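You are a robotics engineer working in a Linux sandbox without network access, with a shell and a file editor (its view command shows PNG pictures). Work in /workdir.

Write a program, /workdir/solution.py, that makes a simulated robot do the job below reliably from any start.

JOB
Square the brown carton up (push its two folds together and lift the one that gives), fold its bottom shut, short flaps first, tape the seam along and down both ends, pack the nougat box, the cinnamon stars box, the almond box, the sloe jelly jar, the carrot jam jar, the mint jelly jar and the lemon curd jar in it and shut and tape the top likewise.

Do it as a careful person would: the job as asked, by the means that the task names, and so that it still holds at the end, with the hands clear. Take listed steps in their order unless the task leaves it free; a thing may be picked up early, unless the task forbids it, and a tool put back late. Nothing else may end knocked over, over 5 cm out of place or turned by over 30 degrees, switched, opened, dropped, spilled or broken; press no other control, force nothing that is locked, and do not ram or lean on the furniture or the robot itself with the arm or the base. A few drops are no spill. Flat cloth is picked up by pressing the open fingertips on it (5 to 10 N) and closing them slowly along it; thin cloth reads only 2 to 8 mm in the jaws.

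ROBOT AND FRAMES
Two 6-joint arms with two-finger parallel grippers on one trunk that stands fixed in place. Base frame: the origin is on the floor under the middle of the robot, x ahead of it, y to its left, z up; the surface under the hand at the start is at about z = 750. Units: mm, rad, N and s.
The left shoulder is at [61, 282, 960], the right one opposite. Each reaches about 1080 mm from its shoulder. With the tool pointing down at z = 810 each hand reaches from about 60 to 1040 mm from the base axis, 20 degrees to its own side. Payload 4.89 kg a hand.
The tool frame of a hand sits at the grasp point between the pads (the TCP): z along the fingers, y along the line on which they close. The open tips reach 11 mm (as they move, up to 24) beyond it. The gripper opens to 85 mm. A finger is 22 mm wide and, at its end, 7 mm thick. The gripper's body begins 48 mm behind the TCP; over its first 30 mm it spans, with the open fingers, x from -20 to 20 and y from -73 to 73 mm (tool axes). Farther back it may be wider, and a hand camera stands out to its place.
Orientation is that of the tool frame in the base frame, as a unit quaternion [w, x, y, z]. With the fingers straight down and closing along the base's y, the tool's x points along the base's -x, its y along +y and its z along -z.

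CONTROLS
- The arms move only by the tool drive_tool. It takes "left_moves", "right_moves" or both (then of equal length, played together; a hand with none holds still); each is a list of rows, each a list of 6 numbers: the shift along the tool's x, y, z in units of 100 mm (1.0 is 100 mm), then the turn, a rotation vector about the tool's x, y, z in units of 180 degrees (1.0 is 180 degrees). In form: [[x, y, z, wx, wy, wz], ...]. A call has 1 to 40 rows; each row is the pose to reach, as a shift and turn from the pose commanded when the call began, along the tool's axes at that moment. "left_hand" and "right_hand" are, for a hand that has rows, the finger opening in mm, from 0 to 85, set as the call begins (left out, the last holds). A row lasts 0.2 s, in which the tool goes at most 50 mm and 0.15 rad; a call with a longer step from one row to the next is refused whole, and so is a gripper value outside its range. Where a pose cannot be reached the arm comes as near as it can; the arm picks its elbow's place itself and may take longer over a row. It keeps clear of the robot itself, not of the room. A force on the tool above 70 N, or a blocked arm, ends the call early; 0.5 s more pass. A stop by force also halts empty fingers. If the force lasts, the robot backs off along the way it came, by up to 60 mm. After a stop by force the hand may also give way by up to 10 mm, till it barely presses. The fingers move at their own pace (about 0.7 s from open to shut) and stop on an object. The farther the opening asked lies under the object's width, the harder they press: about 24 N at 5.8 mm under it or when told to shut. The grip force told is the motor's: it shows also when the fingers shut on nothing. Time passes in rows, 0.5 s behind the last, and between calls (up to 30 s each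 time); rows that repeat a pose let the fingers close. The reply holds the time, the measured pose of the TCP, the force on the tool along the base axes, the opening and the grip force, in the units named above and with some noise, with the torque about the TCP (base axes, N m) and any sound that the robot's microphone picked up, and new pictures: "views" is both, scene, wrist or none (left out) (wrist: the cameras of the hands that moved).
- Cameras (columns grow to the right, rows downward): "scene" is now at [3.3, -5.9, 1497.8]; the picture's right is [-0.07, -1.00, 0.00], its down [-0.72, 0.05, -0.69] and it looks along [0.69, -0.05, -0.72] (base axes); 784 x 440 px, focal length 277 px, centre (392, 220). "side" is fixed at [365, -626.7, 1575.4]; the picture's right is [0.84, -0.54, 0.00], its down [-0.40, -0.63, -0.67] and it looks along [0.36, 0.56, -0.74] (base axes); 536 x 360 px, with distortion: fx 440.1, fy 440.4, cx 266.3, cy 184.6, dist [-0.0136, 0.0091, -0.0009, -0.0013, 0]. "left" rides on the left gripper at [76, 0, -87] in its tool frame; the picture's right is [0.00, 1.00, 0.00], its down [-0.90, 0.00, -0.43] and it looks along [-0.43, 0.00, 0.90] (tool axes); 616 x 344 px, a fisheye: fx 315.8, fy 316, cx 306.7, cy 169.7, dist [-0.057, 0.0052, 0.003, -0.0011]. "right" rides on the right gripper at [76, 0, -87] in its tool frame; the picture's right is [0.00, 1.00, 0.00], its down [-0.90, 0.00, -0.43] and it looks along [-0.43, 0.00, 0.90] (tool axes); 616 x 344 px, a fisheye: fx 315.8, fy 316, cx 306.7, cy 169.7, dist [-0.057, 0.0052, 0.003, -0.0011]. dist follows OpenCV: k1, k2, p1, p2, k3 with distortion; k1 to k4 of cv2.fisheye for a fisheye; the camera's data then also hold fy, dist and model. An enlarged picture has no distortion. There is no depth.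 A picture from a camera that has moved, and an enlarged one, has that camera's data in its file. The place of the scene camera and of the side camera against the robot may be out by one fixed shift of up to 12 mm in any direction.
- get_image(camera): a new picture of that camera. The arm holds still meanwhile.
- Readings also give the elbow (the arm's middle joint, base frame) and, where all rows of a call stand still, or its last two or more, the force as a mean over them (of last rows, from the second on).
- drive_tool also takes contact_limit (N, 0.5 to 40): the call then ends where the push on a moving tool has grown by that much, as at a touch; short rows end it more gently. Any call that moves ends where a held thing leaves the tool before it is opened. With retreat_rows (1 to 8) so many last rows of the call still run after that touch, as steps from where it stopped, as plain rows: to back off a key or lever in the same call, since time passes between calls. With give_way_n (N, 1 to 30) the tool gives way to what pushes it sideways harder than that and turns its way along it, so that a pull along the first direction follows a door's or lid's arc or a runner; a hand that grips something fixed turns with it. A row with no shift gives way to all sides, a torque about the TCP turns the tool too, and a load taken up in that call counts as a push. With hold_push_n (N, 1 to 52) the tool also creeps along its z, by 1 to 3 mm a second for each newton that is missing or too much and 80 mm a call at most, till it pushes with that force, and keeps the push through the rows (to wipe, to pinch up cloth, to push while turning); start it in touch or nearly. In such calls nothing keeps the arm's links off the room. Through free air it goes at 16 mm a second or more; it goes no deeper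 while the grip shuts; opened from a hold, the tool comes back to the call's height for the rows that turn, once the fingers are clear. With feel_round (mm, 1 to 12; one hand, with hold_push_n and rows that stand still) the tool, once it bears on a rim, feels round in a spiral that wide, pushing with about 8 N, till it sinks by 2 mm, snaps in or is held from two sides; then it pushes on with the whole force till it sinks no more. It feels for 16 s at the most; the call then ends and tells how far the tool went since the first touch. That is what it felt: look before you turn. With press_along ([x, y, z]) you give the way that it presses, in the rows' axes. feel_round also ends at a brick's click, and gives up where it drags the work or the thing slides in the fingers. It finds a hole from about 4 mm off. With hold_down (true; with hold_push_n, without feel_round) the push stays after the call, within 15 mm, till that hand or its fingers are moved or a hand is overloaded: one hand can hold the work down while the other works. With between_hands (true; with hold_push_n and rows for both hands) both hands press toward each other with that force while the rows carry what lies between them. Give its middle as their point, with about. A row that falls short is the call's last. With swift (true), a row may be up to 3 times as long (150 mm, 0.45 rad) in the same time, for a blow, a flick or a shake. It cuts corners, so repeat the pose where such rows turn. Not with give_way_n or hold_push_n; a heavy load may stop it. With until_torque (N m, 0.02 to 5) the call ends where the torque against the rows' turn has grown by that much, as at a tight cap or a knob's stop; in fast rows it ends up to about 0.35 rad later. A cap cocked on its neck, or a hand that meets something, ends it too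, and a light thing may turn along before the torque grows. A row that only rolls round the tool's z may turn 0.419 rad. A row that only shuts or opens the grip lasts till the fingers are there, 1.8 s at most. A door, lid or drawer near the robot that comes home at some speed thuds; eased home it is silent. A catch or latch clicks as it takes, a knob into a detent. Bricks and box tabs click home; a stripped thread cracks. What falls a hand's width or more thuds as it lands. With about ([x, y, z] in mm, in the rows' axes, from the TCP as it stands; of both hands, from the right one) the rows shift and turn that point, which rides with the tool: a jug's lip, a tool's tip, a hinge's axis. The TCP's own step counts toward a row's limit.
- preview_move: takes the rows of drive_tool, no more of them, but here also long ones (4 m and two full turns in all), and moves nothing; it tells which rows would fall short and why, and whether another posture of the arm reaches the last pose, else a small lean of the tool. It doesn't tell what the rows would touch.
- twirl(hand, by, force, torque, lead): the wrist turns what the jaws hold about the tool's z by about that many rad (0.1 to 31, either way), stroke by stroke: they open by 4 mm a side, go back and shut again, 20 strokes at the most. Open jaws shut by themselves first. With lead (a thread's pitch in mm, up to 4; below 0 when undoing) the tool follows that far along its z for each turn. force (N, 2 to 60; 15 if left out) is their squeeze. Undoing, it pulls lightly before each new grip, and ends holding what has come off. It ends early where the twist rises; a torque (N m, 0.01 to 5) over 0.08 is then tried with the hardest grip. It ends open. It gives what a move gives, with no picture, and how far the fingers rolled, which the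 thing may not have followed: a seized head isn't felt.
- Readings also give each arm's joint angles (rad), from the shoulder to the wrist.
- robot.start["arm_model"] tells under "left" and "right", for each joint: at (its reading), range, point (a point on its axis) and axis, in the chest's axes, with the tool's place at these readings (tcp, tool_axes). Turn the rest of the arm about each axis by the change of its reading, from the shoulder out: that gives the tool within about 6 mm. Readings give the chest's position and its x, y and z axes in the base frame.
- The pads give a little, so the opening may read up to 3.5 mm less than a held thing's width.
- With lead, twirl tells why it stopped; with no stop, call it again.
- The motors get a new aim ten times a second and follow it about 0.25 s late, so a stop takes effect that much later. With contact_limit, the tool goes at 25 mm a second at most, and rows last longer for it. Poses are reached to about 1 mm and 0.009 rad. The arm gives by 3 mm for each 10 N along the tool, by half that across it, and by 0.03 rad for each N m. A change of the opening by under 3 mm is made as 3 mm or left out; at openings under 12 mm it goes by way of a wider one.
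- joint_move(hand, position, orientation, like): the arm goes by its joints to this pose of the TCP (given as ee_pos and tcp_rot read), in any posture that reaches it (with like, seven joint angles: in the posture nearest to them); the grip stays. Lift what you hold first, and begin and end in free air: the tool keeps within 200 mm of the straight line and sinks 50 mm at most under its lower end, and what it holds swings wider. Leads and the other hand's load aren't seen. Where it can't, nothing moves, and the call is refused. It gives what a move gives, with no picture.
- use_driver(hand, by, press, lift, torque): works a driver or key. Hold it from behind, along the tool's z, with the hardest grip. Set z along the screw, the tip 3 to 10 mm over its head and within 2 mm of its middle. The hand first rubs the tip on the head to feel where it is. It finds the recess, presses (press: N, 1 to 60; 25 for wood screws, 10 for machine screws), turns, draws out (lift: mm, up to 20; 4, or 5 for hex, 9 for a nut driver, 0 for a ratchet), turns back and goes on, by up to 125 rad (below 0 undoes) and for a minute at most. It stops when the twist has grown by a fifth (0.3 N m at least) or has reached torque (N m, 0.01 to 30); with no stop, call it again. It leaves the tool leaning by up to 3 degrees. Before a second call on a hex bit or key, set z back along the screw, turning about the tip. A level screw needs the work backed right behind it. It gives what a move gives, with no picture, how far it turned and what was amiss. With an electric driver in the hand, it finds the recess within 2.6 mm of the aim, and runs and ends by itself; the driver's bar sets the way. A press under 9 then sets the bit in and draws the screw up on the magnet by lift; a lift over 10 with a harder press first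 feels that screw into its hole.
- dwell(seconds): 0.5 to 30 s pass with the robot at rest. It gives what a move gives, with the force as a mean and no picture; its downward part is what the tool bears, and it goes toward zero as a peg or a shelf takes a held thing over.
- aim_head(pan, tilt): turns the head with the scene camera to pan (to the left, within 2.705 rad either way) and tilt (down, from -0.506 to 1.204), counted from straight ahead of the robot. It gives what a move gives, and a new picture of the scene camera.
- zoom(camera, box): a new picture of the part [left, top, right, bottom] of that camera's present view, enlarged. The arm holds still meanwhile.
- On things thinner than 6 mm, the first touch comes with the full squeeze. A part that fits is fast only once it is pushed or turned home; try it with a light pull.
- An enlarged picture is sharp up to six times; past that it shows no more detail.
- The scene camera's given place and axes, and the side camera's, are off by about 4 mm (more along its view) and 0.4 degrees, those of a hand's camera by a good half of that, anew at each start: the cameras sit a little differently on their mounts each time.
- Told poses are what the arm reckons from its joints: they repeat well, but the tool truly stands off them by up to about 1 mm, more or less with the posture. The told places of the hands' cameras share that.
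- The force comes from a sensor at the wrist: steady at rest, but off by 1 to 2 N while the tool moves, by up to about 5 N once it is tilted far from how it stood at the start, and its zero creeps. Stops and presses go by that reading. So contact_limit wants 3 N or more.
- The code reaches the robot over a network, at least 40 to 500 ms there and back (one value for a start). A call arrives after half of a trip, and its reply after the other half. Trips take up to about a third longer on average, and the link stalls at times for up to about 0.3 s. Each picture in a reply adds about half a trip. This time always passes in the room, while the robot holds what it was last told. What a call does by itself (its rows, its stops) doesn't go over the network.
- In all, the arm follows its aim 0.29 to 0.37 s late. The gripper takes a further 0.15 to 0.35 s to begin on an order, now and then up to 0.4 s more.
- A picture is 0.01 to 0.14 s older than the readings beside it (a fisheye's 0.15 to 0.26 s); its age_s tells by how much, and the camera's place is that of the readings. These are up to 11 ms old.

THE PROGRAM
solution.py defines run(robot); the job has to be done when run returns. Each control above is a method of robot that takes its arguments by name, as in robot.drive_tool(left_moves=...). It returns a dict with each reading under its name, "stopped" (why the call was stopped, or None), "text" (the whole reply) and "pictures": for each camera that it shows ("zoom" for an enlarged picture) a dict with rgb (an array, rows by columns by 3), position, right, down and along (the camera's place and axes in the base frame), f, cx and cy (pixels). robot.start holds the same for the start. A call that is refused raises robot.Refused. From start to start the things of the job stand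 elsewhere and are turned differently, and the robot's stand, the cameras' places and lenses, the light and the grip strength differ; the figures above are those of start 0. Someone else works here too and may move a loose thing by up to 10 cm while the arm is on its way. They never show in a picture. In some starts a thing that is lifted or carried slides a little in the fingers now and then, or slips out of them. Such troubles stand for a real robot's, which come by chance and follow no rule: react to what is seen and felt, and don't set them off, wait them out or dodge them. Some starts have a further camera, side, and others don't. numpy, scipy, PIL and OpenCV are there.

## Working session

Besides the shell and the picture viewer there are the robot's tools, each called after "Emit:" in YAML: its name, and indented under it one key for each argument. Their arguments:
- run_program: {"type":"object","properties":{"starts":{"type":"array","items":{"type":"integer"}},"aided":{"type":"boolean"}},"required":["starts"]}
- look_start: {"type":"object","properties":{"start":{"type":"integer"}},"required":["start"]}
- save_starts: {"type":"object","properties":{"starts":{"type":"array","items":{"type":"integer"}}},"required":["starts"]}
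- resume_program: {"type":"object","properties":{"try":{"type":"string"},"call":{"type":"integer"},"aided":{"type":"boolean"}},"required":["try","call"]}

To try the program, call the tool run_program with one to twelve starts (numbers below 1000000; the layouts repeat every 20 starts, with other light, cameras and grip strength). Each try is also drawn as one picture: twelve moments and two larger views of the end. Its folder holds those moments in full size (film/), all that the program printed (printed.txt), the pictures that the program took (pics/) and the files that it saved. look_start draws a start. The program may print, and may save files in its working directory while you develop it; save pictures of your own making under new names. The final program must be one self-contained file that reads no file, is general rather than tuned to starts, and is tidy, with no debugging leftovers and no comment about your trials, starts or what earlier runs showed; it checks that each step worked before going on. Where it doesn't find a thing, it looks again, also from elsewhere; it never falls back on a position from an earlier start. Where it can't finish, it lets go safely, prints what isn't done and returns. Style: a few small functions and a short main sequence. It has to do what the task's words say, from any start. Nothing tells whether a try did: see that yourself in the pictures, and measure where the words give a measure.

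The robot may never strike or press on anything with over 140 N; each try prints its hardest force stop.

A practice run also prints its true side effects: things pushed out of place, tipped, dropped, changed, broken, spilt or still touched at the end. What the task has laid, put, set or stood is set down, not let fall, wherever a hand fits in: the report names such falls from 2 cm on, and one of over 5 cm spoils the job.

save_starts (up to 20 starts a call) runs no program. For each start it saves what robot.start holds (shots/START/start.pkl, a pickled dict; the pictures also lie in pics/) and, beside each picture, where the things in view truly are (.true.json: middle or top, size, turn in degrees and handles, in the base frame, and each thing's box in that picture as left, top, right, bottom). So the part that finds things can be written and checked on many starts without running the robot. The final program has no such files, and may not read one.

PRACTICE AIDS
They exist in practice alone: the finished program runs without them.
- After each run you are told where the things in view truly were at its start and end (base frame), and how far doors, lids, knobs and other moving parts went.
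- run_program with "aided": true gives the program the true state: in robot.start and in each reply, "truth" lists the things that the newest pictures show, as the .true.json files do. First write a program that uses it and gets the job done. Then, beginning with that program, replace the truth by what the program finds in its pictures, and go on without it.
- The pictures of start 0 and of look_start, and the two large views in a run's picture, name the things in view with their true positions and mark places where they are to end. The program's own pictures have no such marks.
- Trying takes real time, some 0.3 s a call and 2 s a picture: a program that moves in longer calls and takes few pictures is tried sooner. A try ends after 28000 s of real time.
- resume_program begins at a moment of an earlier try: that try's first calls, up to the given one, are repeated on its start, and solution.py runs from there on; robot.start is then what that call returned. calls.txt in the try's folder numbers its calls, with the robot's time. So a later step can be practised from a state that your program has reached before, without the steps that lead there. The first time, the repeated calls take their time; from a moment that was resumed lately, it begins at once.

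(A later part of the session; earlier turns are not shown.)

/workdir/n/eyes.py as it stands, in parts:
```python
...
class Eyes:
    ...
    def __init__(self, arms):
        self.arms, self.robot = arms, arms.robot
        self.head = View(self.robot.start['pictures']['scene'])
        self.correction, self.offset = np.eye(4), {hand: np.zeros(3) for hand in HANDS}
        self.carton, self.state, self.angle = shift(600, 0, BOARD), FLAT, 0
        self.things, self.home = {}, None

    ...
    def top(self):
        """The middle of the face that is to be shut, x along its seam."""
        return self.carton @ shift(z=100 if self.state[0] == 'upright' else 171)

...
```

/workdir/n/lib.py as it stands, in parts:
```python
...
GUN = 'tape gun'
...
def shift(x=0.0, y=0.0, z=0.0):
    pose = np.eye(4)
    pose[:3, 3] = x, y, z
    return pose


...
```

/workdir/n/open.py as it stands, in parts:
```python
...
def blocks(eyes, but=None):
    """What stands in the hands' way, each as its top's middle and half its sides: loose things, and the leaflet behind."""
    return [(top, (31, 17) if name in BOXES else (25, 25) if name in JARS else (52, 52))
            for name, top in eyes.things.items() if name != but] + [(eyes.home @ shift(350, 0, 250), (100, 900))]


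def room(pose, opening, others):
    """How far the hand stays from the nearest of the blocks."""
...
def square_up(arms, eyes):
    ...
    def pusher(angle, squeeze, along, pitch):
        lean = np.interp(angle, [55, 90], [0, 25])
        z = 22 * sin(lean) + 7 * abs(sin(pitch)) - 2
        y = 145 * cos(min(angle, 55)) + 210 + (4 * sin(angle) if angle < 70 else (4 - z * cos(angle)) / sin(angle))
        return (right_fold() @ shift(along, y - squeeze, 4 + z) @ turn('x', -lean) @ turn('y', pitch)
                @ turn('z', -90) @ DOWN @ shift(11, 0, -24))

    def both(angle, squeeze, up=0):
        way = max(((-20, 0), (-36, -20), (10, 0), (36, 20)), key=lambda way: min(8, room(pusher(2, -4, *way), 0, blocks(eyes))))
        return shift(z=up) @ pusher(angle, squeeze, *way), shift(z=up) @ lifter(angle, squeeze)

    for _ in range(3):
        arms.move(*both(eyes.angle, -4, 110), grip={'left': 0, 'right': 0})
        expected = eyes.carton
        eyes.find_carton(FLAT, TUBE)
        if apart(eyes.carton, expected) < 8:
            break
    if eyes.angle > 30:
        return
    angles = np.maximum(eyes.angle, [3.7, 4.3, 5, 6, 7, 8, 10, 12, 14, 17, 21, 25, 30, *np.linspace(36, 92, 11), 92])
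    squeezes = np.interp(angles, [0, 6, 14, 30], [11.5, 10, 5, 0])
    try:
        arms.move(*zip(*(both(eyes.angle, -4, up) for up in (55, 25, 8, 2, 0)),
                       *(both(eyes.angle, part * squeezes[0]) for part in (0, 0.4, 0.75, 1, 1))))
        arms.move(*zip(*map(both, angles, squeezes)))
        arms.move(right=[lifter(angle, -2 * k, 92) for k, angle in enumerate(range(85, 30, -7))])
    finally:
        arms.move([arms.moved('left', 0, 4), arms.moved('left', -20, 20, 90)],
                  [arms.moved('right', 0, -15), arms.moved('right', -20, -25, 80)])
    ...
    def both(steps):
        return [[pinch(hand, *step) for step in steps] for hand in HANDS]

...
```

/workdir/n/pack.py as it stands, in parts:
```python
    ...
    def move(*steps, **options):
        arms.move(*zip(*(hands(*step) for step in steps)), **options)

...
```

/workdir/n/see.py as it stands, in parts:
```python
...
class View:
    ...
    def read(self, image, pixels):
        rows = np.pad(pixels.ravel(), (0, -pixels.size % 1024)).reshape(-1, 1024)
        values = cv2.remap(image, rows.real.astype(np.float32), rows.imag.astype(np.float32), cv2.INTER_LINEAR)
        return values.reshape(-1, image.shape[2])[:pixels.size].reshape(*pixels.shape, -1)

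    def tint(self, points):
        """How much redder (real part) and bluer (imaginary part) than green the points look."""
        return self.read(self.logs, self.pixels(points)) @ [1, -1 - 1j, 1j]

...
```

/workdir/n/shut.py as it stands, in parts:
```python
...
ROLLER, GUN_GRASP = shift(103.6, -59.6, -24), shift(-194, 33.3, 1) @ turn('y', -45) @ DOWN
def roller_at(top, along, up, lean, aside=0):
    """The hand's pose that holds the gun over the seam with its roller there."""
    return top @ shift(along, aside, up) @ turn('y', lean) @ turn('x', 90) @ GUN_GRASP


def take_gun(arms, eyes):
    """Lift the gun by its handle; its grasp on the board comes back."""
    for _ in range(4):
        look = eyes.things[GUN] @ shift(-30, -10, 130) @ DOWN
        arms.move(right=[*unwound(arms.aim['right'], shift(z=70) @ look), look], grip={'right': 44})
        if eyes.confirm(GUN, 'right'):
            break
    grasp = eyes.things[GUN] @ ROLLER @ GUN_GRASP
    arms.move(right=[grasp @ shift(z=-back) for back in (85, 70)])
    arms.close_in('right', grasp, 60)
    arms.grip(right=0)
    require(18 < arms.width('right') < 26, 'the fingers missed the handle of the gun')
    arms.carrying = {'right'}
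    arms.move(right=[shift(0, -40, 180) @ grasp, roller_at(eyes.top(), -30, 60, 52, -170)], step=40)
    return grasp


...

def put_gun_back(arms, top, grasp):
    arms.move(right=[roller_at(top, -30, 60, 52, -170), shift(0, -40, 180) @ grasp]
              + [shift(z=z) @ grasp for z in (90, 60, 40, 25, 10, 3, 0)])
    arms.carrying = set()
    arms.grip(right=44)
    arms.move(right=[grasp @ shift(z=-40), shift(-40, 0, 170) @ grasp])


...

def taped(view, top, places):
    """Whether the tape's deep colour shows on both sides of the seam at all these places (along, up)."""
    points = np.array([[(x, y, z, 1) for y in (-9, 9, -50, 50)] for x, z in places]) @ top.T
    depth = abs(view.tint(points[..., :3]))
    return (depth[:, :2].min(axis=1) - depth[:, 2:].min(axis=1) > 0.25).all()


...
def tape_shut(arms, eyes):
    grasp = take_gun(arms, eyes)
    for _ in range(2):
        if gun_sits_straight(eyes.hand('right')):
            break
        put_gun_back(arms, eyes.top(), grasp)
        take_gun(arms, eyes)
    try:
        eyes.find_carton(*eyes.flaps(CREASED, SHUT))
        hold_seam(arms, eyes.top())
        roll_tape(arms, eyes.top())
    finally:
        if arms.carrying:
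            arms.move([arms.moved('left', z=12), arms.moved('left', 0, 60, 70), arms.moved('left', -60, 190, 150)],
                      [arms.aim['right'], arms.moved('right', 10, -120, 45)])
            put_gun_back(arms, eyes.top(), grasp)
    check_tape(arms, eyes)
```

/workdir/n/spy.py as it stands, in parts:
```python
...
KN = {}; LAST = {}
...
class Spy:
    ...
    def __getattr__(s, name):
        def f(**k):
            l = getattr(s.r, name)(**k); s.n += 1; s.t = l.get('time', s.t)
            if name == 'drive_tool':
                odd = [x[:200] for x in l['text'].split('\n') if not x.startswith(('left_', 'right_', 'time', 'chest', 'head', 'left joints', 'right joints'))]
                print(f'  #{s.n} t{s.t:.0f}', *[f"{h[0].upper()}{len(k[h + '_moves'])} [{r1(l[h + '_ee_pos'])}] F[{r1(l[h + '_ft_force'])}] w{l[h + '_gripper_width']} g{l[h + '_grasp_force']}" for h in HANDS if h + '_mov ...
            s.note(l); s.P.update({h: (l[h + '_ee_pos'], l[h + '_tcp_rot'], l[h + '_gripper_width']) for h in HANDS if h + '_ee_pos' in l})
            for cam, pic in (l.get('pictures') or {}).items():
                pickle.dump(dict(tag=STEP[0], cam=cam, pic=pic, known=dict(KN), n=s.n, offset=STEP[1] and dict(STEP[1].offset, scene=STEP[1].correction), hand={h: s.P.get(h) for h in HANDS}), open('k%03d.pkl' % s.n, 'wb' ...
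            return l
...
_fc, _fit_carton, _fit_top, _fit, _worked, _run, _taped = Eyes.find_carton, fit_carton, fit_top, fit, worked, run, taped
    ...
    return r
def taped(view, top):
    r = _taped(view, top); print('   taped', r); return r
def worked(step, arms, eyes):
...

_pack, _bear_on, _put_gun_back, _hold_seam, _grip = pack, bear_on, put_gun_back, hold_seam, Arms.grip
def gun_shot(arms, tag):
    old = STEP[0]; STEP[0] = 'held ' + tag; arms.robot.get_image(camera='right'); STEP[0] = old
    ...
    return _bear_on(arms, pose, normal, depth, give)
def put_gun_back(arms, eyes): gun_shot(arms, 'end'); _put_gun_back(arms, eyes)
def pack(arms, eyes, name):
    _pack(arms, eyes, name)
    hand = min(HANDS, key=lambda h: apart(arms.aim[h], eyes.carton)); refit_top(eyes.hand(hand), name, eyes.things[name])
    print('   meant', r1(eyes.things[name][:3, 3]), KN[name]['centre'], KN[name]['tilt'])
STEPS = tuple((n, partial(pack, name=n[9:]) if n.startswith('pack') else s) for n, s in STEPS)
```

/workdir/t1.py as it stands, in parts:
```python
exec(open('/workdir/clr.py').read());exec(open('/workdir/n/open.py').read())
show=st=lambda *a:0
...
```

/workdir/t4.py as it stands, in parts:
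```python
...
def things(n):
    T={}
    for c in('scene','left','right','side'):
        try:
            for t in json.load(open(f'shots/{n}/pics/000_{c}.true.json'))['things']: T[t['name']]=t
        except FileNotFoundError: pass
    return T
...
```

```bash
cd /workdir; python3 - <<'E'
def sub(f,a,b):
    s=open(f).read(); assert s.count(a)==1,(f,a,s.count(a)); open(f,'w').write(s.replace(a,b))
sub('n/open.py','''        way = max(((-20, 0), (-36, -20), (10, 0), (36, 20)), key=lambda way: min(8, room(pusher(2, -4, *way), 0, blocks(eyes))))
''','')
sub('n/open.py','''    for _ in range(3):
        arms.move(*both(eyes.angle''','''    way = max(((-20, 0), (-36, -20), (10, 0), (36, 20)), key=lambda way: min(8, room(pusher(2, -4, *way), 0, blocks(eyes))))
    for _ in range(3):
        arms.move(*both(eyes.angle''')
sub('n/open.py','[11.5, 10, 5, 0]','[12.5, 10, 5, 0]')
sub('n/shut.py','''    """Lift the gun by its handle; its grasp on the board comes back."""
''','')
sub('n/shut.py','''    arms.carrying = {'right'}
    arms.move(right=[shift(0, -40, 180) @ grasp, roller_at(eyes.top(), -30, 60, 52, -170)], step=40)
    return grasp
''','''    arms.carrying = {'right'}
    eyes.borrowed.setdefault(GUN, eyes.things[GUN])
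    arms.move(right=[shift(0, -40, 180) @ grasp, roller_at(eyes.top(), -30, 60, 52, -170)], step=40)
''')
sub('n/shut.py','''def put_gun_back(arms, top, grasp):
    arms.move(right=[roller_at(top, -30, 60, 52, -170), shift(0, -40, 180) @ grasp]
              + [shift(z=z) @ grasp for z in (90, 60, 40, 25, 10, 3, 0)])
    arms.carrying = set()
''','''def put_gun_back(arms, eyes):
    grasp = eyes.borrowed[GUN] @ ROLLER @ GUN_GRASP
    arms.move(right=[roller_at(eyes.top(), -30, 60, 52, -170), shift(0, -40, 180) @ grasp]
              + [shift(z=z) @ grasp for z in (90, 60, 40, 25, 10, 3, 0)])
    arms.carrying, eyes.things[GUN] = set(), eyes.borrowed.pop(GUN)
''')
sub('n/shut.py','    grasp = take_gun(arms, eyes)\n','    take_gun(arms, eyes)\n')
s=open('n/shut.py').read().replace('put_gun_back(arms, eyes.top(), grasp)','put_gun_back(arms, eyes)').rstrip('\n')+'\n\n'; open('n/shut.py','w').write(s)
sub('n/eyes.py','self.things, self.home = {}, None','self.things, self.borrowed, self.home = {}, {}, None')
s=open('n/spy.py').read()
s=s[:s.index('\n_pack, _bear_on')]
s=s.replace("def taped(view, top):\n    r = _taped(view, top); print('   taped', r); return r","""def taped(view, top, places):
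    depth = abs(view.tint((np.array([[(x, y, z, 1) for y in (-9, 9, -50, 50)] for x, z in places]) @ top.T)[..., :3]))
    r = _taped(view, top, places); print('   taped', r, ' '.join('%.2f' % v for v in depth[:, :2].min(axis=1) - depth[:, 2:].min(axis=1))); return r
_gss = gun_sits_straight
def gun_sits_straight(view):
    r = _gss(view); print('   gun straight', r, KN['red tape gun']['yaw'], KN['red tape gun']['tilt']); return r""")
s=s.replace("if not x.startswith(('left_',","if not x.startswith(('stops so far', 'left_',").replace("odd = [x[:200] for","odd = [re.sub('the force on the tool changed by as much.*', 'TOUCH', x)[:200] for")
open('n/spy.py','w').write(s)
s=open('fake2.py').read().replace("M['taped']=lambda *a:True;","M['taped']=M['gun_sits_straight']=lambda *a:True;").replace("s.angle=st[0][1]","s.angle=st[0][1]"); open('fake2.py','w').write(s)
E
./mk.sh lib.py see.py eyes.py open.py shut.py pack.py main.py; time python3 fake2.py 0 1 2 5 12 16 17 18 | cut -c1-200
```

```text
0 square the carton up @4 near call 6 {'r-roll': (-4, 5), 'r-board': (8, 10)}
0 square the carton up @4 near call 7 {'r-roll': (8, 10)}
0 stand it bottom up @9 near call 10 {'r-board': (6, 21)}
0 stand it bottom up @9 near call 11 {'r-board': (6, 0)}
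0 time 414 calls 152
1 square the carton up @4 near call 6 {'r-roll': (-4, 5), 'r-board': (8, 10)}
1 square the carton up @4 near call 7 {'r-roll': (8, 10)}
1 stand it bottom up @9 near call 10 {'r-board': (6, 21)}
1 stand it bottom up @9 near call 11 {'r-board': (6, 0)}
1 time 416 calls 152
2 square the carton up @4 near call 6 {'r-roll': (-4, 5)}
2 square the carton up @4 near call 7 {'r-roll': (8, 10), 'l-carrot jam jar': (-3, 24)}
2 square the carton up @4 near call 8 {'l-carrot jam jar': (-3, 7)}
2 square the carton up @4 near call 9 {'l-carrot jam jar': (-6, 0)}
2 stand it bottom up @9 near call 10 {'r-board': (6, 21)}
2 stand it bottom up @9 near call 11 {'r-board': (6, 0)}
2 time 421 calls 152
5 square the carton up @4 near call 6 {'r-roll': (-4, 5), 'r-board': (8, 10)}
5 square the carton up @4 near call 7 {'r-roll': (8, 10), 'l-carrot jam jar': (-4, 24)}
5 square the carton up @4 near call 8 {'l-carrot jam jar': (-4, 7)}
5 square the carton up @4 near call 9 {'l-carrot jam jar': (-5, 0)}
5 stand it bottom up @9 near call 10 {'r-board': (6, 21)}
5 stand it bottom up @9 near call 11 {'r-board': (6, 0)}
5 pack the lemon curd jar @111 near call 113 {'l-leaffoot': (2, 1)}
5 pack the lemon curd jar @111 near call 114 {'l-leaffoot': (2, 0)}
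5 time 416 calls 152
12 square the carton up @4 near call 6 {'r-roll': (-4, 5)}
12 square the carton up @4 near call 7 {'r-roll': (8, 10), 'l-lemon curd jar': (1, 23)}
12 square the carton up @4 near call 8 {'l-lemon curd jar': (1, 0)}
12 square the carton up @4 near call 9 {'l-lemon curd jar': (0, 0)}
12 stand it bottom up @9 near call 10 {'r-board': (6, 21)}
12 stand it bottom up @9 near call 11 {'r-board': (6, 0)}
12 time 414 calls 152
16 square the carton up @4 near call 6 {'r-roll': (-4, 5)}
16 square the carton up @4 near call 7 {'r-roll': (8, 10)}
16 stand it bottom up @9 near call 10 {'r-board': (6, 21)}
16 stand it bottom up @9 near call 11 {'r-board': (6, 0)}
16 time 416 calls 152
17 square the carton up @4 near call 6 {'r-roll': (-4, 5)}
17 square the carton up @4 near call 7 {'r-roll': (8, 10)}
17 stand it bottom up @9 near call 10 {'r-board': (6, 21)}
17 stand it bottom up @9 near call 11 {'r-board': (6, 0)}
17 time 417 calls 152
18 square the carton up @4 near call 6 {'r-roll': (-4, 5)}
18 square the carton up @4 near call 7 {'r-roll': (8, 10)}
18 stand it bottom up @9 near call 10 {'r-board': (6, 21)}
18 stand it bottom up @9 near call 11 {'r-board': (6, 0)}
18 time 415 calls 152
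real	0m45.352s
user	0m42.961s
sys	0m0.351s
```

```bash
cd /workdir; sed -i 's/z = 22 \* sin(lean) + 7/z = 0.69 * lean + 7/' n/open.py; ./mk.sh lib.py see.py eyes.py open.py shut.py pack.py main.py; python3 fake2.py 2 5 12 | grep square | cut -c1-200; ./mk.sh lib.py see.py eyes.py open.py shut.py pack.py main.py spy.py
```

```text
2 square the carton up @4 near call 6 {'r-roll': (-4, 5)}
2 square the carton up @4 near call 7 {'r-roll': (8, 10), 'l-carrot jam jar': (3, 24)}
2 square the carton up @4 near call 8 {'l-carrot jam jar': (3, 7)}
2 square the carton up @4 near call 9 {'l-carrot jam jar': (1, 0)}
5 square the carton up @4 near call 6 {'r-roll': (-4, 5), 'r-board': (8, 10)}
5 square the carton up @4 near call 7 {'r-roll': (8, 10), 'l-carrot jam jar': (3, 23)}
5 square the carton up @4 near call 8 {'l-carrot jam jar': (3, 0)}
5 square the carton up @4 near call 9 {'l-carrot jam jar': (3, 0)}
12 square the carton up @4 near call 6 {'r-roll': (-4, 5)}
12 square the carton up @4 near call 7 {'r-roll': (8, 10), 'l-lemon curd jar': (8, 24)}
12 square the carton up @4 near call 8 {'l-lemon curd jar': (8, 7)}
12 square the carton up @4 near call 9 {'l-lemon curd jar': (6, 0)}
```

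Emit:
run_program:
  starts: [40,42,45,52,53,56,57,58,63,71,75,79]
  aided: true

```text
start 40: the program ran to its end; ended at 213 s after 100 calls; force stops 0; side effects: none; picture: runs/037_start40/film.png
truly, at the start (base frame, mm): nougat box middle [594.0, -335.0, 792.0], turned 165.0 degrees; brown carton inside top [613.0, 137.0, 838.0], turned -90.0 degrees; cinnamon stars box middle [753.0, -330.0, 792.0], turned -90.0 degrees; almond box middle [819.0, -330.0, 792.0], turned -90.0 degrees; sloe jelly jar middle [831.0, 365.0, 794.0], turned 56.0 degrees; carrot jam jar middle [630.0, 303.0, 794.0], turned -90.0 degrees; mint jelly jar middle [750.0, 404.0, 794.0], turned 24.0 degrees; lemon curd jar middle [631.0, 372.0, 794.0], turned -166.0 degrees; red tape gun middle [658.0, -204.0, 791.0], turned 3.0 degrees; brown carton left bottom flap middle [574.0, 170.0, 770.0], turned to 0.2 degrees (shut 90.0, open 0.0); brown carton back bottom flap middle [570.0, -8.0, 773.0], turned to 0.2 degrees (shut 90.0, open 0.0); brown carton front bottom flap middle [570.0, 137.0, 764.0], turned to -0.1 degrees (shut 90.0, open 0.0); brown carton back wall middle [655.0, -8.0, 773.0], turned to 178.0 degrees (shut 90.0, open 0.0); brown carton left wall middle [655.0, 170.0, 770.0], turned to 2.0 degrees (shut 90.0, open 0.0)
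truly, at the end (base frame, mm): brown carton middle [648.0, -40.0, 883.0], turned 0.0 degrees; nougat box middle [594.0, -335.0, 792.0], turned 165.0 degrees; brown carton inside top [648.0, 34.0, 926.0], turned 0.0 degrees; cinnamon stars box middle [753.0, -330.0, 792.0], turned -90.0 degrees; almond box middle [819.0, -330.0, 792.0], turned -90.0 degrees; sloe jelly jar middle [831.0, 365.0, 794.0], turned 56.0 degrees; carrot jam jar middle [630.0, 303.0, 794.0], turned -90.0 degrees; mint jelly jar middle [750.0, 404.0, 794.0], turned 24.0 degrees; lemon curd jar middle [631.0, 372.0, 794.0], turned -166.0 degrees; brown carton back bottom flap middle [648.0, 72.0, 931.0], turned to 90.3 degrees (shut 90.0, open 0.0); brown carton back wall middle [648.0, 109.0, 883.0], turned to 90.1 degrees (shut 90.0, open 0.0); brown carton left bottom flap middle [578.0, 35.0, 928.0], turned to 90.0 degrees (shut 90.0, open 0.0); brown carton front bottom flap middle [648.0, -3.0, 931.0], turned to 90.3 degrees (shut 90.0, open 0.0); red tape gun middle [679.0, -206.0, 791.0], turned 1.0 degrees; brown carton left wall middle [541.0, 35.0, 883.0], turned to 89.9 degrees (shut 90.0, open 0.0); brown carton back top flap middle [648.0, 110.0, 798.0], turned to -1.2 degrees (shut 90.0, open 0.0)
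truly, parts that move: brown carton left bottom flap turns from 90 (shut) to 0 (open) degrees: 0.2 at the start, -2.1 to 97.8 on the way, 90 at the end; brown carton back bottom flap turns from 90 (shut) to 0 (open) degrees: 0.2 at the start, -1.4 to 90.5 on the way, 90.3 at the end; brown carton front bottom flap turns from 90 (shut) to 0 (open) degrees: -0.1 at the start, -1 to 90.3 on the way, 90.3 at the end; brown carton back wall turns from 90 (shut) to 0 (open) degrees: 178 at the start, 85.5 to 178 on the way, 90.1 at the end; brown carton left wall turns from 90 (shut) to 0 (open) degrees: 2 at the start, 2 to 94.5 on the way, 89.9 at the end; brown carton back top flap turns from 90 (shut) to 0 (open) degrees: 0.2 at the start, -1.2 to 0.2 on the way, -1.2 at the end; brown carton right bottom flap turns from 90 (shut) to 0 (open) degrees: -0.2 at the start, -0.2 to 97.9 on the way, 90 at the end; brown carton right wall turns from 90 (shut) to 0 (open) degrees: 2 at the start, 2 to 94.5 on the way, 89.9 at the end

start 42: the program ran to its end; ended at 279 s after 127 calls; force stops 0; side effects: none; picture: runs/037_start42/film.png
truly, at the start (base frame, mm): brown carton middle [555.0, 187.0, 764.0], turned -90.0 degrees; nougat box middle [518.0, -278.0, 792.0], turned 93.0 degrees; brown carton inside top [513.0, 187.0, 838.0], turned -90.0 degrees; cinnamon stars box middle [722.0, -316.0, 792.0], turned 164.0 degrees; almond box middle [582.0, -311.0, 792.0], turned 52.0 degrees; sloe jelly jar middle [634.0, 432.0, 794.0], turned -26.0 degrees; carrot jam jar middle [461.0, 399.0, 794.0], turned 116.0 degrees; mint jelly jar middle [572.0, 333.0, 794.0], turned -60.0 degrees; lemon curd jar middle [726.0, 327.0, 794.0], turned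 147.0 degrees; red tape gun middle [559.0, -154.0, 791.0], turned 3.0 degrees; brown carton back wall middle [555.0, 42.0, 773.0], turned to 178.0 degrees (shut 90.0, open 0.0); brown carton back bottom flap middle [470.0, 43.0, 773.0], turned to 0.0 degrees (shut 90.0, open 0.0); brown carton back top flap middle [640.0, 42.0, 773.0], turned to 0.0 degrees (shut 90.0, open 0.0); parcel work board middle [565.0, 70.0, 756.0], turned -90.0 degrees; brown carton left top flap middle [636.0, 220.0, 770.0], turned to 0.0 degrees (shut 90.0, open 0.0); brown carton left wall middle [555.0, 220.0, 770.0], turned to 2.0 degrees (shut 90.0, open 0.0)
truly, at the end (base frame, mm): brown carton middle [527.0, 17.0, 883.0], turned -5.0 degrees; nougat box middle [518.0, -278.0, 792.0], turned 93.0 degrees; brown carton inside top [533.0, 91.0, 926.0], turned -5.0 degrees; cinnamon stars box middle [722.0, -316.0, 792.0], turned 164.0 degrees; almond box middle [582.0, -311.0, 792.0], turned 52.0 degrees; sloe jelly jar middle [634.0, 432.0, 794.0], turned -26.0 degrees; carrot jam jar middle [461.0, 399.0, 794.0], turned 116.0 degrees; mint jelly jar middle [572.0, 333.0, 794.0], turned -60.0 degrees; lemon curd jar middle [726.0, 327.0, 794.0], turned 147.0 degrees; brown carton back bottom flap middle [537.0, 129.0, 931.0], turned to 90.3 degrees (shut 90.0, open 0.0); brown carton back wall middle [540.0, 165.0, 883.0], turned to 90.2 degrees (shut 90.0, open 0.0); brown carton left bottom flap middle [464.0, 98.0, 928.0], turned to 90.0 degrees (shut 90.0, open 0.0); brown carton right bottom flap middle [603.0, 85.0, 928.0], turned to 90.0 degrees (shut 90.0, open 0.0); brown carton front bottom flap middle [530.0, 54.0, 931.0], turned to 90.3 degrees (shut 90.0, open 0.0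); brown carton left wall middle [427.0, 101.0, 883.0], turned to 89.8 degrees (shut 90.0, open 0.0); red tape gun middle [571.0, -156.0, 791.0], turned 4.0 degrees
truly, parts that move: brown carton back wall turns from 90 (shut) to 0 (open) degrees: 178 at the start, 84.2 to 178 on the way, 90.2 at the end; brown carton back bottom flap turns from 90 (shut) to 0 (open) degrees: 0 at the start, -1.5 to 90.5 on the way, 90.3 at the end; brown carton back top flap turns from 90 (shut) to 0 (open) degrees: 0 at the start, 0 to 0.7 on the way, 0.7 at the end; brown carton left top flap turns from 90 (shut) to 0 (open) degrees: 0 at the start, 0 to 0 on the way, 0 at the end; brown carton left wall turns from 90 (shut) to 0 (open) degrees: 2 at the start, 2 to 95.8 on the way, 89.8 at the end; brown carton left bottom flap turns from 90 (shut) to 0 (open) degrees: 0 at the start, -1.1 to 97.9 on the way, 90 at the end; brown carton front bottom flap turns from 90 (shut) to 0 (open) degrees: -0 at the start, -1.5 to 90.3 on the way, 90.3 at the end; brown carton front top flap turns from 90 (shut) to 0 (open) degrees: -0 at the start, -0.4 to 0.5 on the way, -0.4 at the end

start 45: the program ran to its end; ended at 68 s after 39 calls; force stops 0; side effects: none; picture: runs/037_start45/film.png
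truly, at the start (base frame, mm): brown carton middle [555.0, 87.0, 764.0], turned -90.0 degrees; nougat box middle [522.0, -408.0, 792.0], turned -81.0 degrees; brown carton inside top [513.0, 87.0, 838.0], turned -90.0 degrees; cinnamon stars box middle [636.0, -403.0, 792.0], turned 94.0 degrees; almond box middle [719.0, -380.0, 792.0], turned -90.0 degrees; sloe jelly jar middle [686.0, 287.0, 794.0], turned 40.0 degrees; carrot jam jar middle [510.0, 288.0, 794.0], turned -151.0 degrees; mint jelly jar middle [600.0, 263.0, 794.0], turned 149.0 degrees; lemon curd jar middle [711.0, 150.0, 794.0], turned -177.0 degrees; red tape gun middle [558.0, -254.0, 791.0], turned 3.0 degrees; brown carton right wall middle [555.0, -90.0, 766.0], turned to 2.0 degrees (shut 90.0, open 0.0); brown carton left wall middle [555.0, 120.0, 770.0], turned to 2.0 degrees (shut 90.0, open 0.0); brown carton left top flap middle [636.0, 120.0, 770.0], turned to 0.0 degrees (shut 90.0, open 0.0); brown carton back wall middle [555.0, -58.0, 773.0], turned to 178.0 degrees (shut 90.0, open 0.0); brown carton right bottom flap middle [474.0, -90.0, 766.0], turned to -0.0 degrees (shut 90.0, open 0.0); brown carton back top flap middle [640.0, -58.0, 773.0], turned to 0.0 degrees (shut 90.0, open 0.0)
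truly, at the end (base frame, mm): brown carton middle [555.0, 28.0, 764.0], turned -90.0 degrees; nougat box middle [522.0, -408.0, 792.0], turned -81.0 degrees; brown carton inside top [513.0, 29.0, 838.0], turned -90.0 degrees; cinnamon stars box middle [636.0, -403.0, 792.0], turned 94.0 degrees; almond box middle [719.0, -380.0, 792.0], turned -90.0 degrees; sloe jelly jar middle [686.0, 287.0, 794.0], turned 40.0 degrees; carrot jam jar middle [510.0, 288.0, 794.0], turned -151.0 degrees; mint jelly jar middle [600.0, 263.0, 794.0], turned 149.0 degrees; lemon curd jar middle [711.0, 150.0, 794.0], turned -177.0 degrees; brown carton right bottom flap middle [473.0, -136.0, 806.0], turned to -0.0 degrees (shut 90.0, open 0.0); brown carton back bottom flap middle [470.0, -89.0, 851.0], turned to 0.0 degrees (shut 90.0, open 0.0); brown carton left bottom flap middle [474.0, 76.0, 809.0], turned to 0.0 degrees (shut 90.0, open 0.0); brown carton right wall middle [554.0, -137.0, 806.0], turned to 35.3 degrees (shut 90.0, open 0.0); brown carton back wall middle [555.0, -90.0, 851.0], turned to 144.7 degrees (shut 90.0, open 0.0); brown carton front bottom flap middle [470.0, 29.0, 764.0], turned to -0.0 degrees (shut 90.0, open 0.0); brown carton left wall middle [555.0, 75.0, 809.0], turned to 35.3 degrees (shut 90.0, open 0.0)
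truly, parts that move: brown carton right wall turns from 90 (shut) to 0 (open) degrees: 2 at the start, 2 to 95.2 on the way, 35.3 at the end; brown carton left wall turns from 90 (shut) to 0 (open) degrees: 2 at the start, 2 to 95.2 on the way, 35.3 at the end; brown carton left top flap turns from 90 (shut) to 0 (open) degrees: 0 at the start, 0 to 0 on the way, 0 at the end; brown carton back wall turns from 90 (shut) to 0 (open) degrees: 178 at the start, 84.8 to 178 on the way, 144.7 at the end; brown carton right bottom flap turns from 90 (shut) to 0 (open) degrees: -0 at the start, -0 to -0 on the way, -0 at the end; brown carton back top flap turns from 90 (shut) to 0 (open) degrees: 0 at the start, 0 to 0 on the way, 0 at the end; brown carton left bottom flap turns from 90 (shut) to 0 (open) degrees: 0 at the start, 0 to 0 on the way, 0 at the end; brown carton right top flap turns from 90 (shut) to 0 (open) degrees: -0 at the start, -0 to -0 on the way, -0 at the end

start 52: the program ran to its end; ended at 229 s after 99 calls; force stops 0; side effects: none; picture: runs/037_start52/film.png
truly, at the start (base frame, mm): brown carton middle [605.0, 87.0, 764.0], turned -90.0 degrees; nougat box middle [667.0, -418.0, 792.0], turned -101.0 degrees; brown carton inside top [563.0, 87.0, 838.0], turned -90.0 degrees; cinnamon stars box middle [578.0, -415.0, 792.0], turned 64.0 degrees; almond box middle [769.0, -380.0, 792.0], turned -90.0 degrees; sloe jelly jar middle [665.0, 346.0, 794.0], turned 12.0 degrees; carrot jam jar middle [672.0, 239.0, 794.0], turned -57.0 degrees; mint jelly jar middle [482.0, 247.0, 794.0], turned 152.0 degrees; lemon curd jar middle [562.0, 309.0, 794.0], turned 63.0 degrees; red tape gun middle [608.0, -254.0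, 791.0], turned 3.0 degrees; brown carton right bottom flap middle [524.0, -90.0, 766.0], turned to -0.0 degrees (shut 90.0, open 0.0); brown carton back wall middle [605.0, -58.0, 773.0], turned to 178.0 degrees (shut 90.0, open 0.0); brown carton back bottom flap middle [520.0, -58.0, 773.0], turned to 0.0 degrees (shut 90.0, open 0.0); brown carton left bottom flap middle [524.0, 120.0, 770.0], turned to 0.0 degrees (shut 90.0, open 0.0); brown carton back top flap middle [690.0, -58.0, 773.0], turned to 0.0 degrees (shut 90.0, open 0.0); brown carton left wall middle [605.0, 120.0, 770.0], turned to 2.0 degrees (shut 90.0, open 0.0)
truly, at the end (base frame, mm): brown carton middle [553.0, -78.0, 883.0], turned -4.0 degrees; nougat box middle [667.0, -418.0, 792.0], turned -101.0 degrees; brown carton inside top [558.0, -4.0, 926.0], turned -4.0 degrees; cinnamon stars box middle [578.0, -415.0, 792.0], turned 64.0 degrees; almond box middle [769.0, -380.0, 792.0], turned -90.0 degrees; sloe jelly jar middle [665.0, 346.0, 794.0], turned 12.0 degrees; carrot jam jar middle [672.0, 239.0, 794.0], turned -57.0 degrees; mint jelly jar middle [482.0, 247.0, 794.0], turned 152.0 degrees; lemon curd jar middle [562.0, 309.0, 794.0], turned 63.0 degrees; brown carton front bottom flap middle [556.0, -41.0, 931.0], turned to 90.3 degrees (shut 90.0, open 0.0); red tape gun middle [624.0, -252.0, 791.0], turned 3.0 degrees; brown carton back wall middle [564.0, 71.0, 883.0], turned to 90.1 degrees (shut 90.0, open 0.0); brown carton back bottom flap middle [561.0, 34.0, 931.0], turned to 90.3 degrees (shut 90.0, open 0.0); brown carton left bottom flap middle [489.0, 2.0, 928.0], turned to 90.0 degrees (shut 90.0, open 0.0); brown carton right bottom flap middle [628.0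, -9.0, 928.0], turned to 90.0 degrees (shut 90.0, open 0.0); brown carton front top flap middle [553.0, -78.0, 798.0], turned to 0.0 degrees (shut 90.0, open 0.0)
truly, parts that move: brown carton right bottom flap turns from 90 (shut) to 0 (open) degrees: -0 at the start, -0 to 98.4 on the way, 90 at the end; brown carton back wall turns from 90 (shut) to 0 (open) degrees: 178 at the start, 85.2 to 178 on the way, 90.1 at the end; brown carton back bottom flap turns from 90 (shut) to 0 (open) degrees: 0 at the start, -1.5 to 90.5 on the way, 90.3 at the end; brown carton left bottom flap turns from 90 (shut) to 0 (open) degrees: 0 at the start, -1.7 to 98 on the way, 90 at the end; brown carton back top flap turns from 90 (shut) to 0 (open) degrees: 0 at the start, 0 to 0 on the way, 0 at the end; brown carton left wall turns from 90 (shut) to 0 (open) degrees: 2 at the start, 2 to 94.8 on the way, 89.9 at the end; brown carton right wall turns from 90 (shut) to 0 (open) degrees: 2 at the start, 2 to 92.5 on the way, 89.9 at the end; brown carton right top flap turns from 90 (shut) to 0 (open) degrees: -0 at the start, -0 to -0 on the way, -0 at the end

start 53: the program ran to its end; ended at 297 s after 133 calls; force stops 0; side effects: none; picture: runs/037_start53/film.png
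truly, at the start (base frame, mm): brown carton middle [655.0, 137.0, 764.0], turned -90.0 degrees; nougat box middle [611.0, -325.0, 792.0], turned -143.0 degrees; brown carton inside top [613.0, 137.0, 838.0], turned -90.0 degrees; cinnamon stars box middle [753.0, -330.0, 792.0], turned -90.0 degrees; almond box middle [828.0, -367.0, 792.0], turned 14.0 degrees; sloe jelly jar middle [677.0, 387.0, 794.0], turned 116.0 degrees; carrot jam jar middle [592.0, 359.0, 794.0], turned 45.0 degrees; mint jelly jar middle [796.0, 404.0, 794.0], turned 7.0 degrees; lemon curd jar middle [746.0, 303.0, 794.0], turned 130.0 degrees; red tape gun middle [658.0, -204.0, 791.0], turned 3.0 degrees; brown carton back wall middle [655.0, -8.0, 773.0], turned to 178.0 degrees (shut 90.0, open 0.0); brown carton back bottom flap middle [570.0, -8.0, 773.0], turned to 0.0 degrees (shut 90.0, open 0.0); brown carton back top flap middle [740.0, -8.0, 773.0], turned to 0.0 degrees (shut 90.0, open 0.0); parcel work board middle [665.0, 20.0, 756.0], turned -90.0 degrees; brown carton left bottom flap middle [574.0, 170.0, 770.0], turned to 0.0 degrees (shut 90.0, open 0.0); brown carton left wall middle [655.0, 170.0, 770.0], turned to 2.0 degrees (shut 90.0, open 0.0)
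truly, at the end (base frame, mm): brown carton middle [597.0, -32.0, 883.0], turned -5.0 degrees; nougat box middle [611.0, -325.0, 792.0], turned -143.0 degrees; brown carton inside top [603.0, 42.0, 926.0], turned -5.0 degrees; cinnamon stars box middle [753.0, -330.0, 792.0], turned -90.0 degrees; almond box middle [828.0, -367.0, 792.0], turned 14.0 degrees; sloe jelly jar middle [677.0, 387.0, 794.0], turned 116.0 degrees; carrot jam jar middle [592.0, 359.0, 794.0], turned 45.0 degrees; mint jelly jar middle [796.0, 404.0, 794.0], turned 7.0 degrees; lemon curd jar middle [746.0, 303.0, 794.0], turned 130.0 degrees; brown carton back bottom flap middle [606.0, 80.0, 931.0], turned to 90.3 degrees (shut 90.0, open 0.0); brown carton back wall middle [609.0, 116.0, 883.0], turned to 90.0 degrees (shut 90.0, open 0.0); brown carton left bottom flap middle [533.0, 48.0, 928.0], turned to 90.0 degrees (shut 90.0, open 0.0); brown carton front bottom flap middle [600.0, 5.0, 931.0], turned to 90.3 degrees (shut 90.0, open 0.0); red tape gun middle [682.0, -207.0, 791.0], turned 3.0 degrees; brown carton left wall middle [497.0, 51.0, 883.0], turned to 90.0 degrees (shut 90.0, open 0.0); brown carton right bottom flap middle [673.0, 37.0, 928.0], turned to 90.0 degrees (shut 90.0, open 0.0)
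truly, parts that move: brown carton back wall turns from 90 (shut) to 0 (open) degrees: 178 at the start, 85.2 to 178 on the way, 90 at the end; brown carton back bottom flap turns from 90 (shut) to 0 (open) degrees: 0 at the start, -0.3 to 90.6 on the way, 90.3 at the end; brown carton back top flap turns from 90 (shut) to 0 (open) degrees: 0 at the start, 0 to 0.9 on the way, 0.9 at the end; brown carton left bottom flap turns from 90 (shut) to 0 (open) degrees: 0 at the start, -1.5 to 97.5 on the way, 90 at the end; brown carton left wall turns from 90 (shut) to 0 (open) degrees: 2 at the start, 2 to 94.8 on the way, 90 at the end; brown carton front bottom flap turns from 90 (shut) to 0 (open) degrees: -0 at the start, -0.7 to 90.3 on the way, 90.3 at the end; brown carton right bottom flap turns from 90 (shut) to 0 (open) degrees: -0 at the start, -0 to 97.6 on the way, 90 at the end; brown carton right wall turns from 90 (shut) to 0 (open) degrees: 2 at the start, 2 to 92.5 on the way, 90 at the end

start 56: the program ran to its end; ended at 281 s after 131 calls; force stops 0; side effects: none; picture: runs/037_start56/film.png
truly, at the start (base frame, mm): brown carton middle [555.0, 237.0, 764.0], turned -90.0 degrees; nougat box middle [493.0, -231.0, 792.0], turned -68.0 degrees; brown carton inside top [513.0, 237.0, 838.0], turned -90.0 degrees; cinnamon stars box middle [607.0, -253.0, 792.0], turned -159.0 degrees; almond box middle [719.0, -230.0, 792.0], turned -90.0 degrees; sloe jelly jar middle [704.0, 394.0, 794.0], turned 90.0 degrees; carrot jam jar middle [560.0, 486.0, 794.0], turned 89.0 degrees; mint jelly jar middle [446.0, 437.0, 794.0], turned -151.0 degrees; lemon curd jar middle [728.0, 495.0, 794.0], turned 41.0 degrees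; red tape gun middle [559.0, -104.0, 791.0], turned 3.0 degrees; brown carton back wall middle [555.0, 93.0, 773.0], turned to 178.0 degrees (shut 90.0, open 0.0); brown carton back top flap middle [640.0, 93.0, 773.0], turned to 0.0 degrees (shut 90.0, open 0.0); brown carton back bottom flap middle [470.0, 93.0, 773.0], turned to 0.0 degrees (shut 90.0, open 0.0); parcel work board middle [565.0, 120.0, 756.0], turned -90.0 degrees; carton leaflet middle [855.0, 120.0, 883.0], turned -90.0 degrees; brown carton front top flap middle [640.0, 237.0, 764.0], turned to -0.0 degrees (shut 90.0, open 0.0)
truly, at the end (base frame, mm): brown carton middle [526.0, 69.0, 883.0], turned -5.0 degrees; nougat box middle [493.0, -231.0, 792.0], turned -68.0 degrees; brown carton inside top [532.0, 143.0, 926.0], turned -5.0 degrees; cinnamon stars box middle [607.0, -253.0, 792.0], turned -159.0 degrees; almond box middle [719.0, -230.0, 792.0], turned -90.0 degrees; sloe jelly jar middle [704.0, 394.0, 794.0], turned 90.0 degrees; carrot jam jar middle [560.0, 486.0, 794.0], turned 89.0 degrees; mint jelly jar middle [446.0, 437.0, 794.0], turned -151.0 degrees; lemon curd jar middle [728.0, 495.0, 794.0], turned 41.0 degrees; brown carton back bottom flap middle [535.0, 180.0, 931.0], turned to 90.3 degrees (shut 90.0, open 0.0); brown carton back wall middle [538.0, 217.0, 883.0], turned to 90.1 degrees (shut 90.0, open 0.0); brown carton left bottom flap middle [462.0, 148.0, 928.0], turned to 90.0 degrees (shut 90.0, open 0.0); brown carton right bottom flap middle [601.0, 137.0, 928.0], turned to 90.0 degrees (shut 90.0, open 0.0); brown carton front bottom flap middle [529.0, 105.0, 931.0], turned to 90.3 degrees (shut 90.0, open 0.0); brown carton left wall middle [425.0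, 151.0, 883.0], turned to 89.9 degrees (shut 90.0, open 0.0); brown carton right wall middle [638.0, 134.0, 883.0], turned to 89.9 degrees (shut 90.0, open 0.0)
truly, parts that move: brown carton back wall turns from 90 (shut) to 0 (open) degrees: 178 at the start, 85.5 to 178 on the way, 90.1 at the end; brown carton back top flap turns from 90 (shut) to 0 (open) degrees: 0 at the start, 0 to 0 on the way, 0 at the end; brown carton back bottom flap turns from 90 (shut) to 0 (open) degrees: 0 at the start, -1 to 90.5 on the way, 90.3 at the end; brown carton front top flap turns from 90 (shut) to 0 (open) degrees: -0 at the start, -0.4 to 0.1 on the way, -0.4 at the end; brown carton left wall turns from 90 (shut) to 0 (open) degrees: 2 at the start, 2 to 94.5 on the way, 89.9 at the end; brown carton left bottom flap turns from 90 (shut) to 0 (open) degrees: 0 at the start, -1.4 to 98.2 on the way, 90 at the end; brown carton left top flap turns from 90 (shut) to 0 (open) degrees: 0 at the start, 0 to 0 on the way, 0 at the end; brown carton front bottom flap turns from 90 (shut) to 0 (open) degrees: -0 at the start, -1.5 to 90.3 on the way, 90.3 at the end

start 57: the program ran to its end; ended at 293 s after 132 calls; force stops 0; side effects: none; picture: runs/037_start57/film.png
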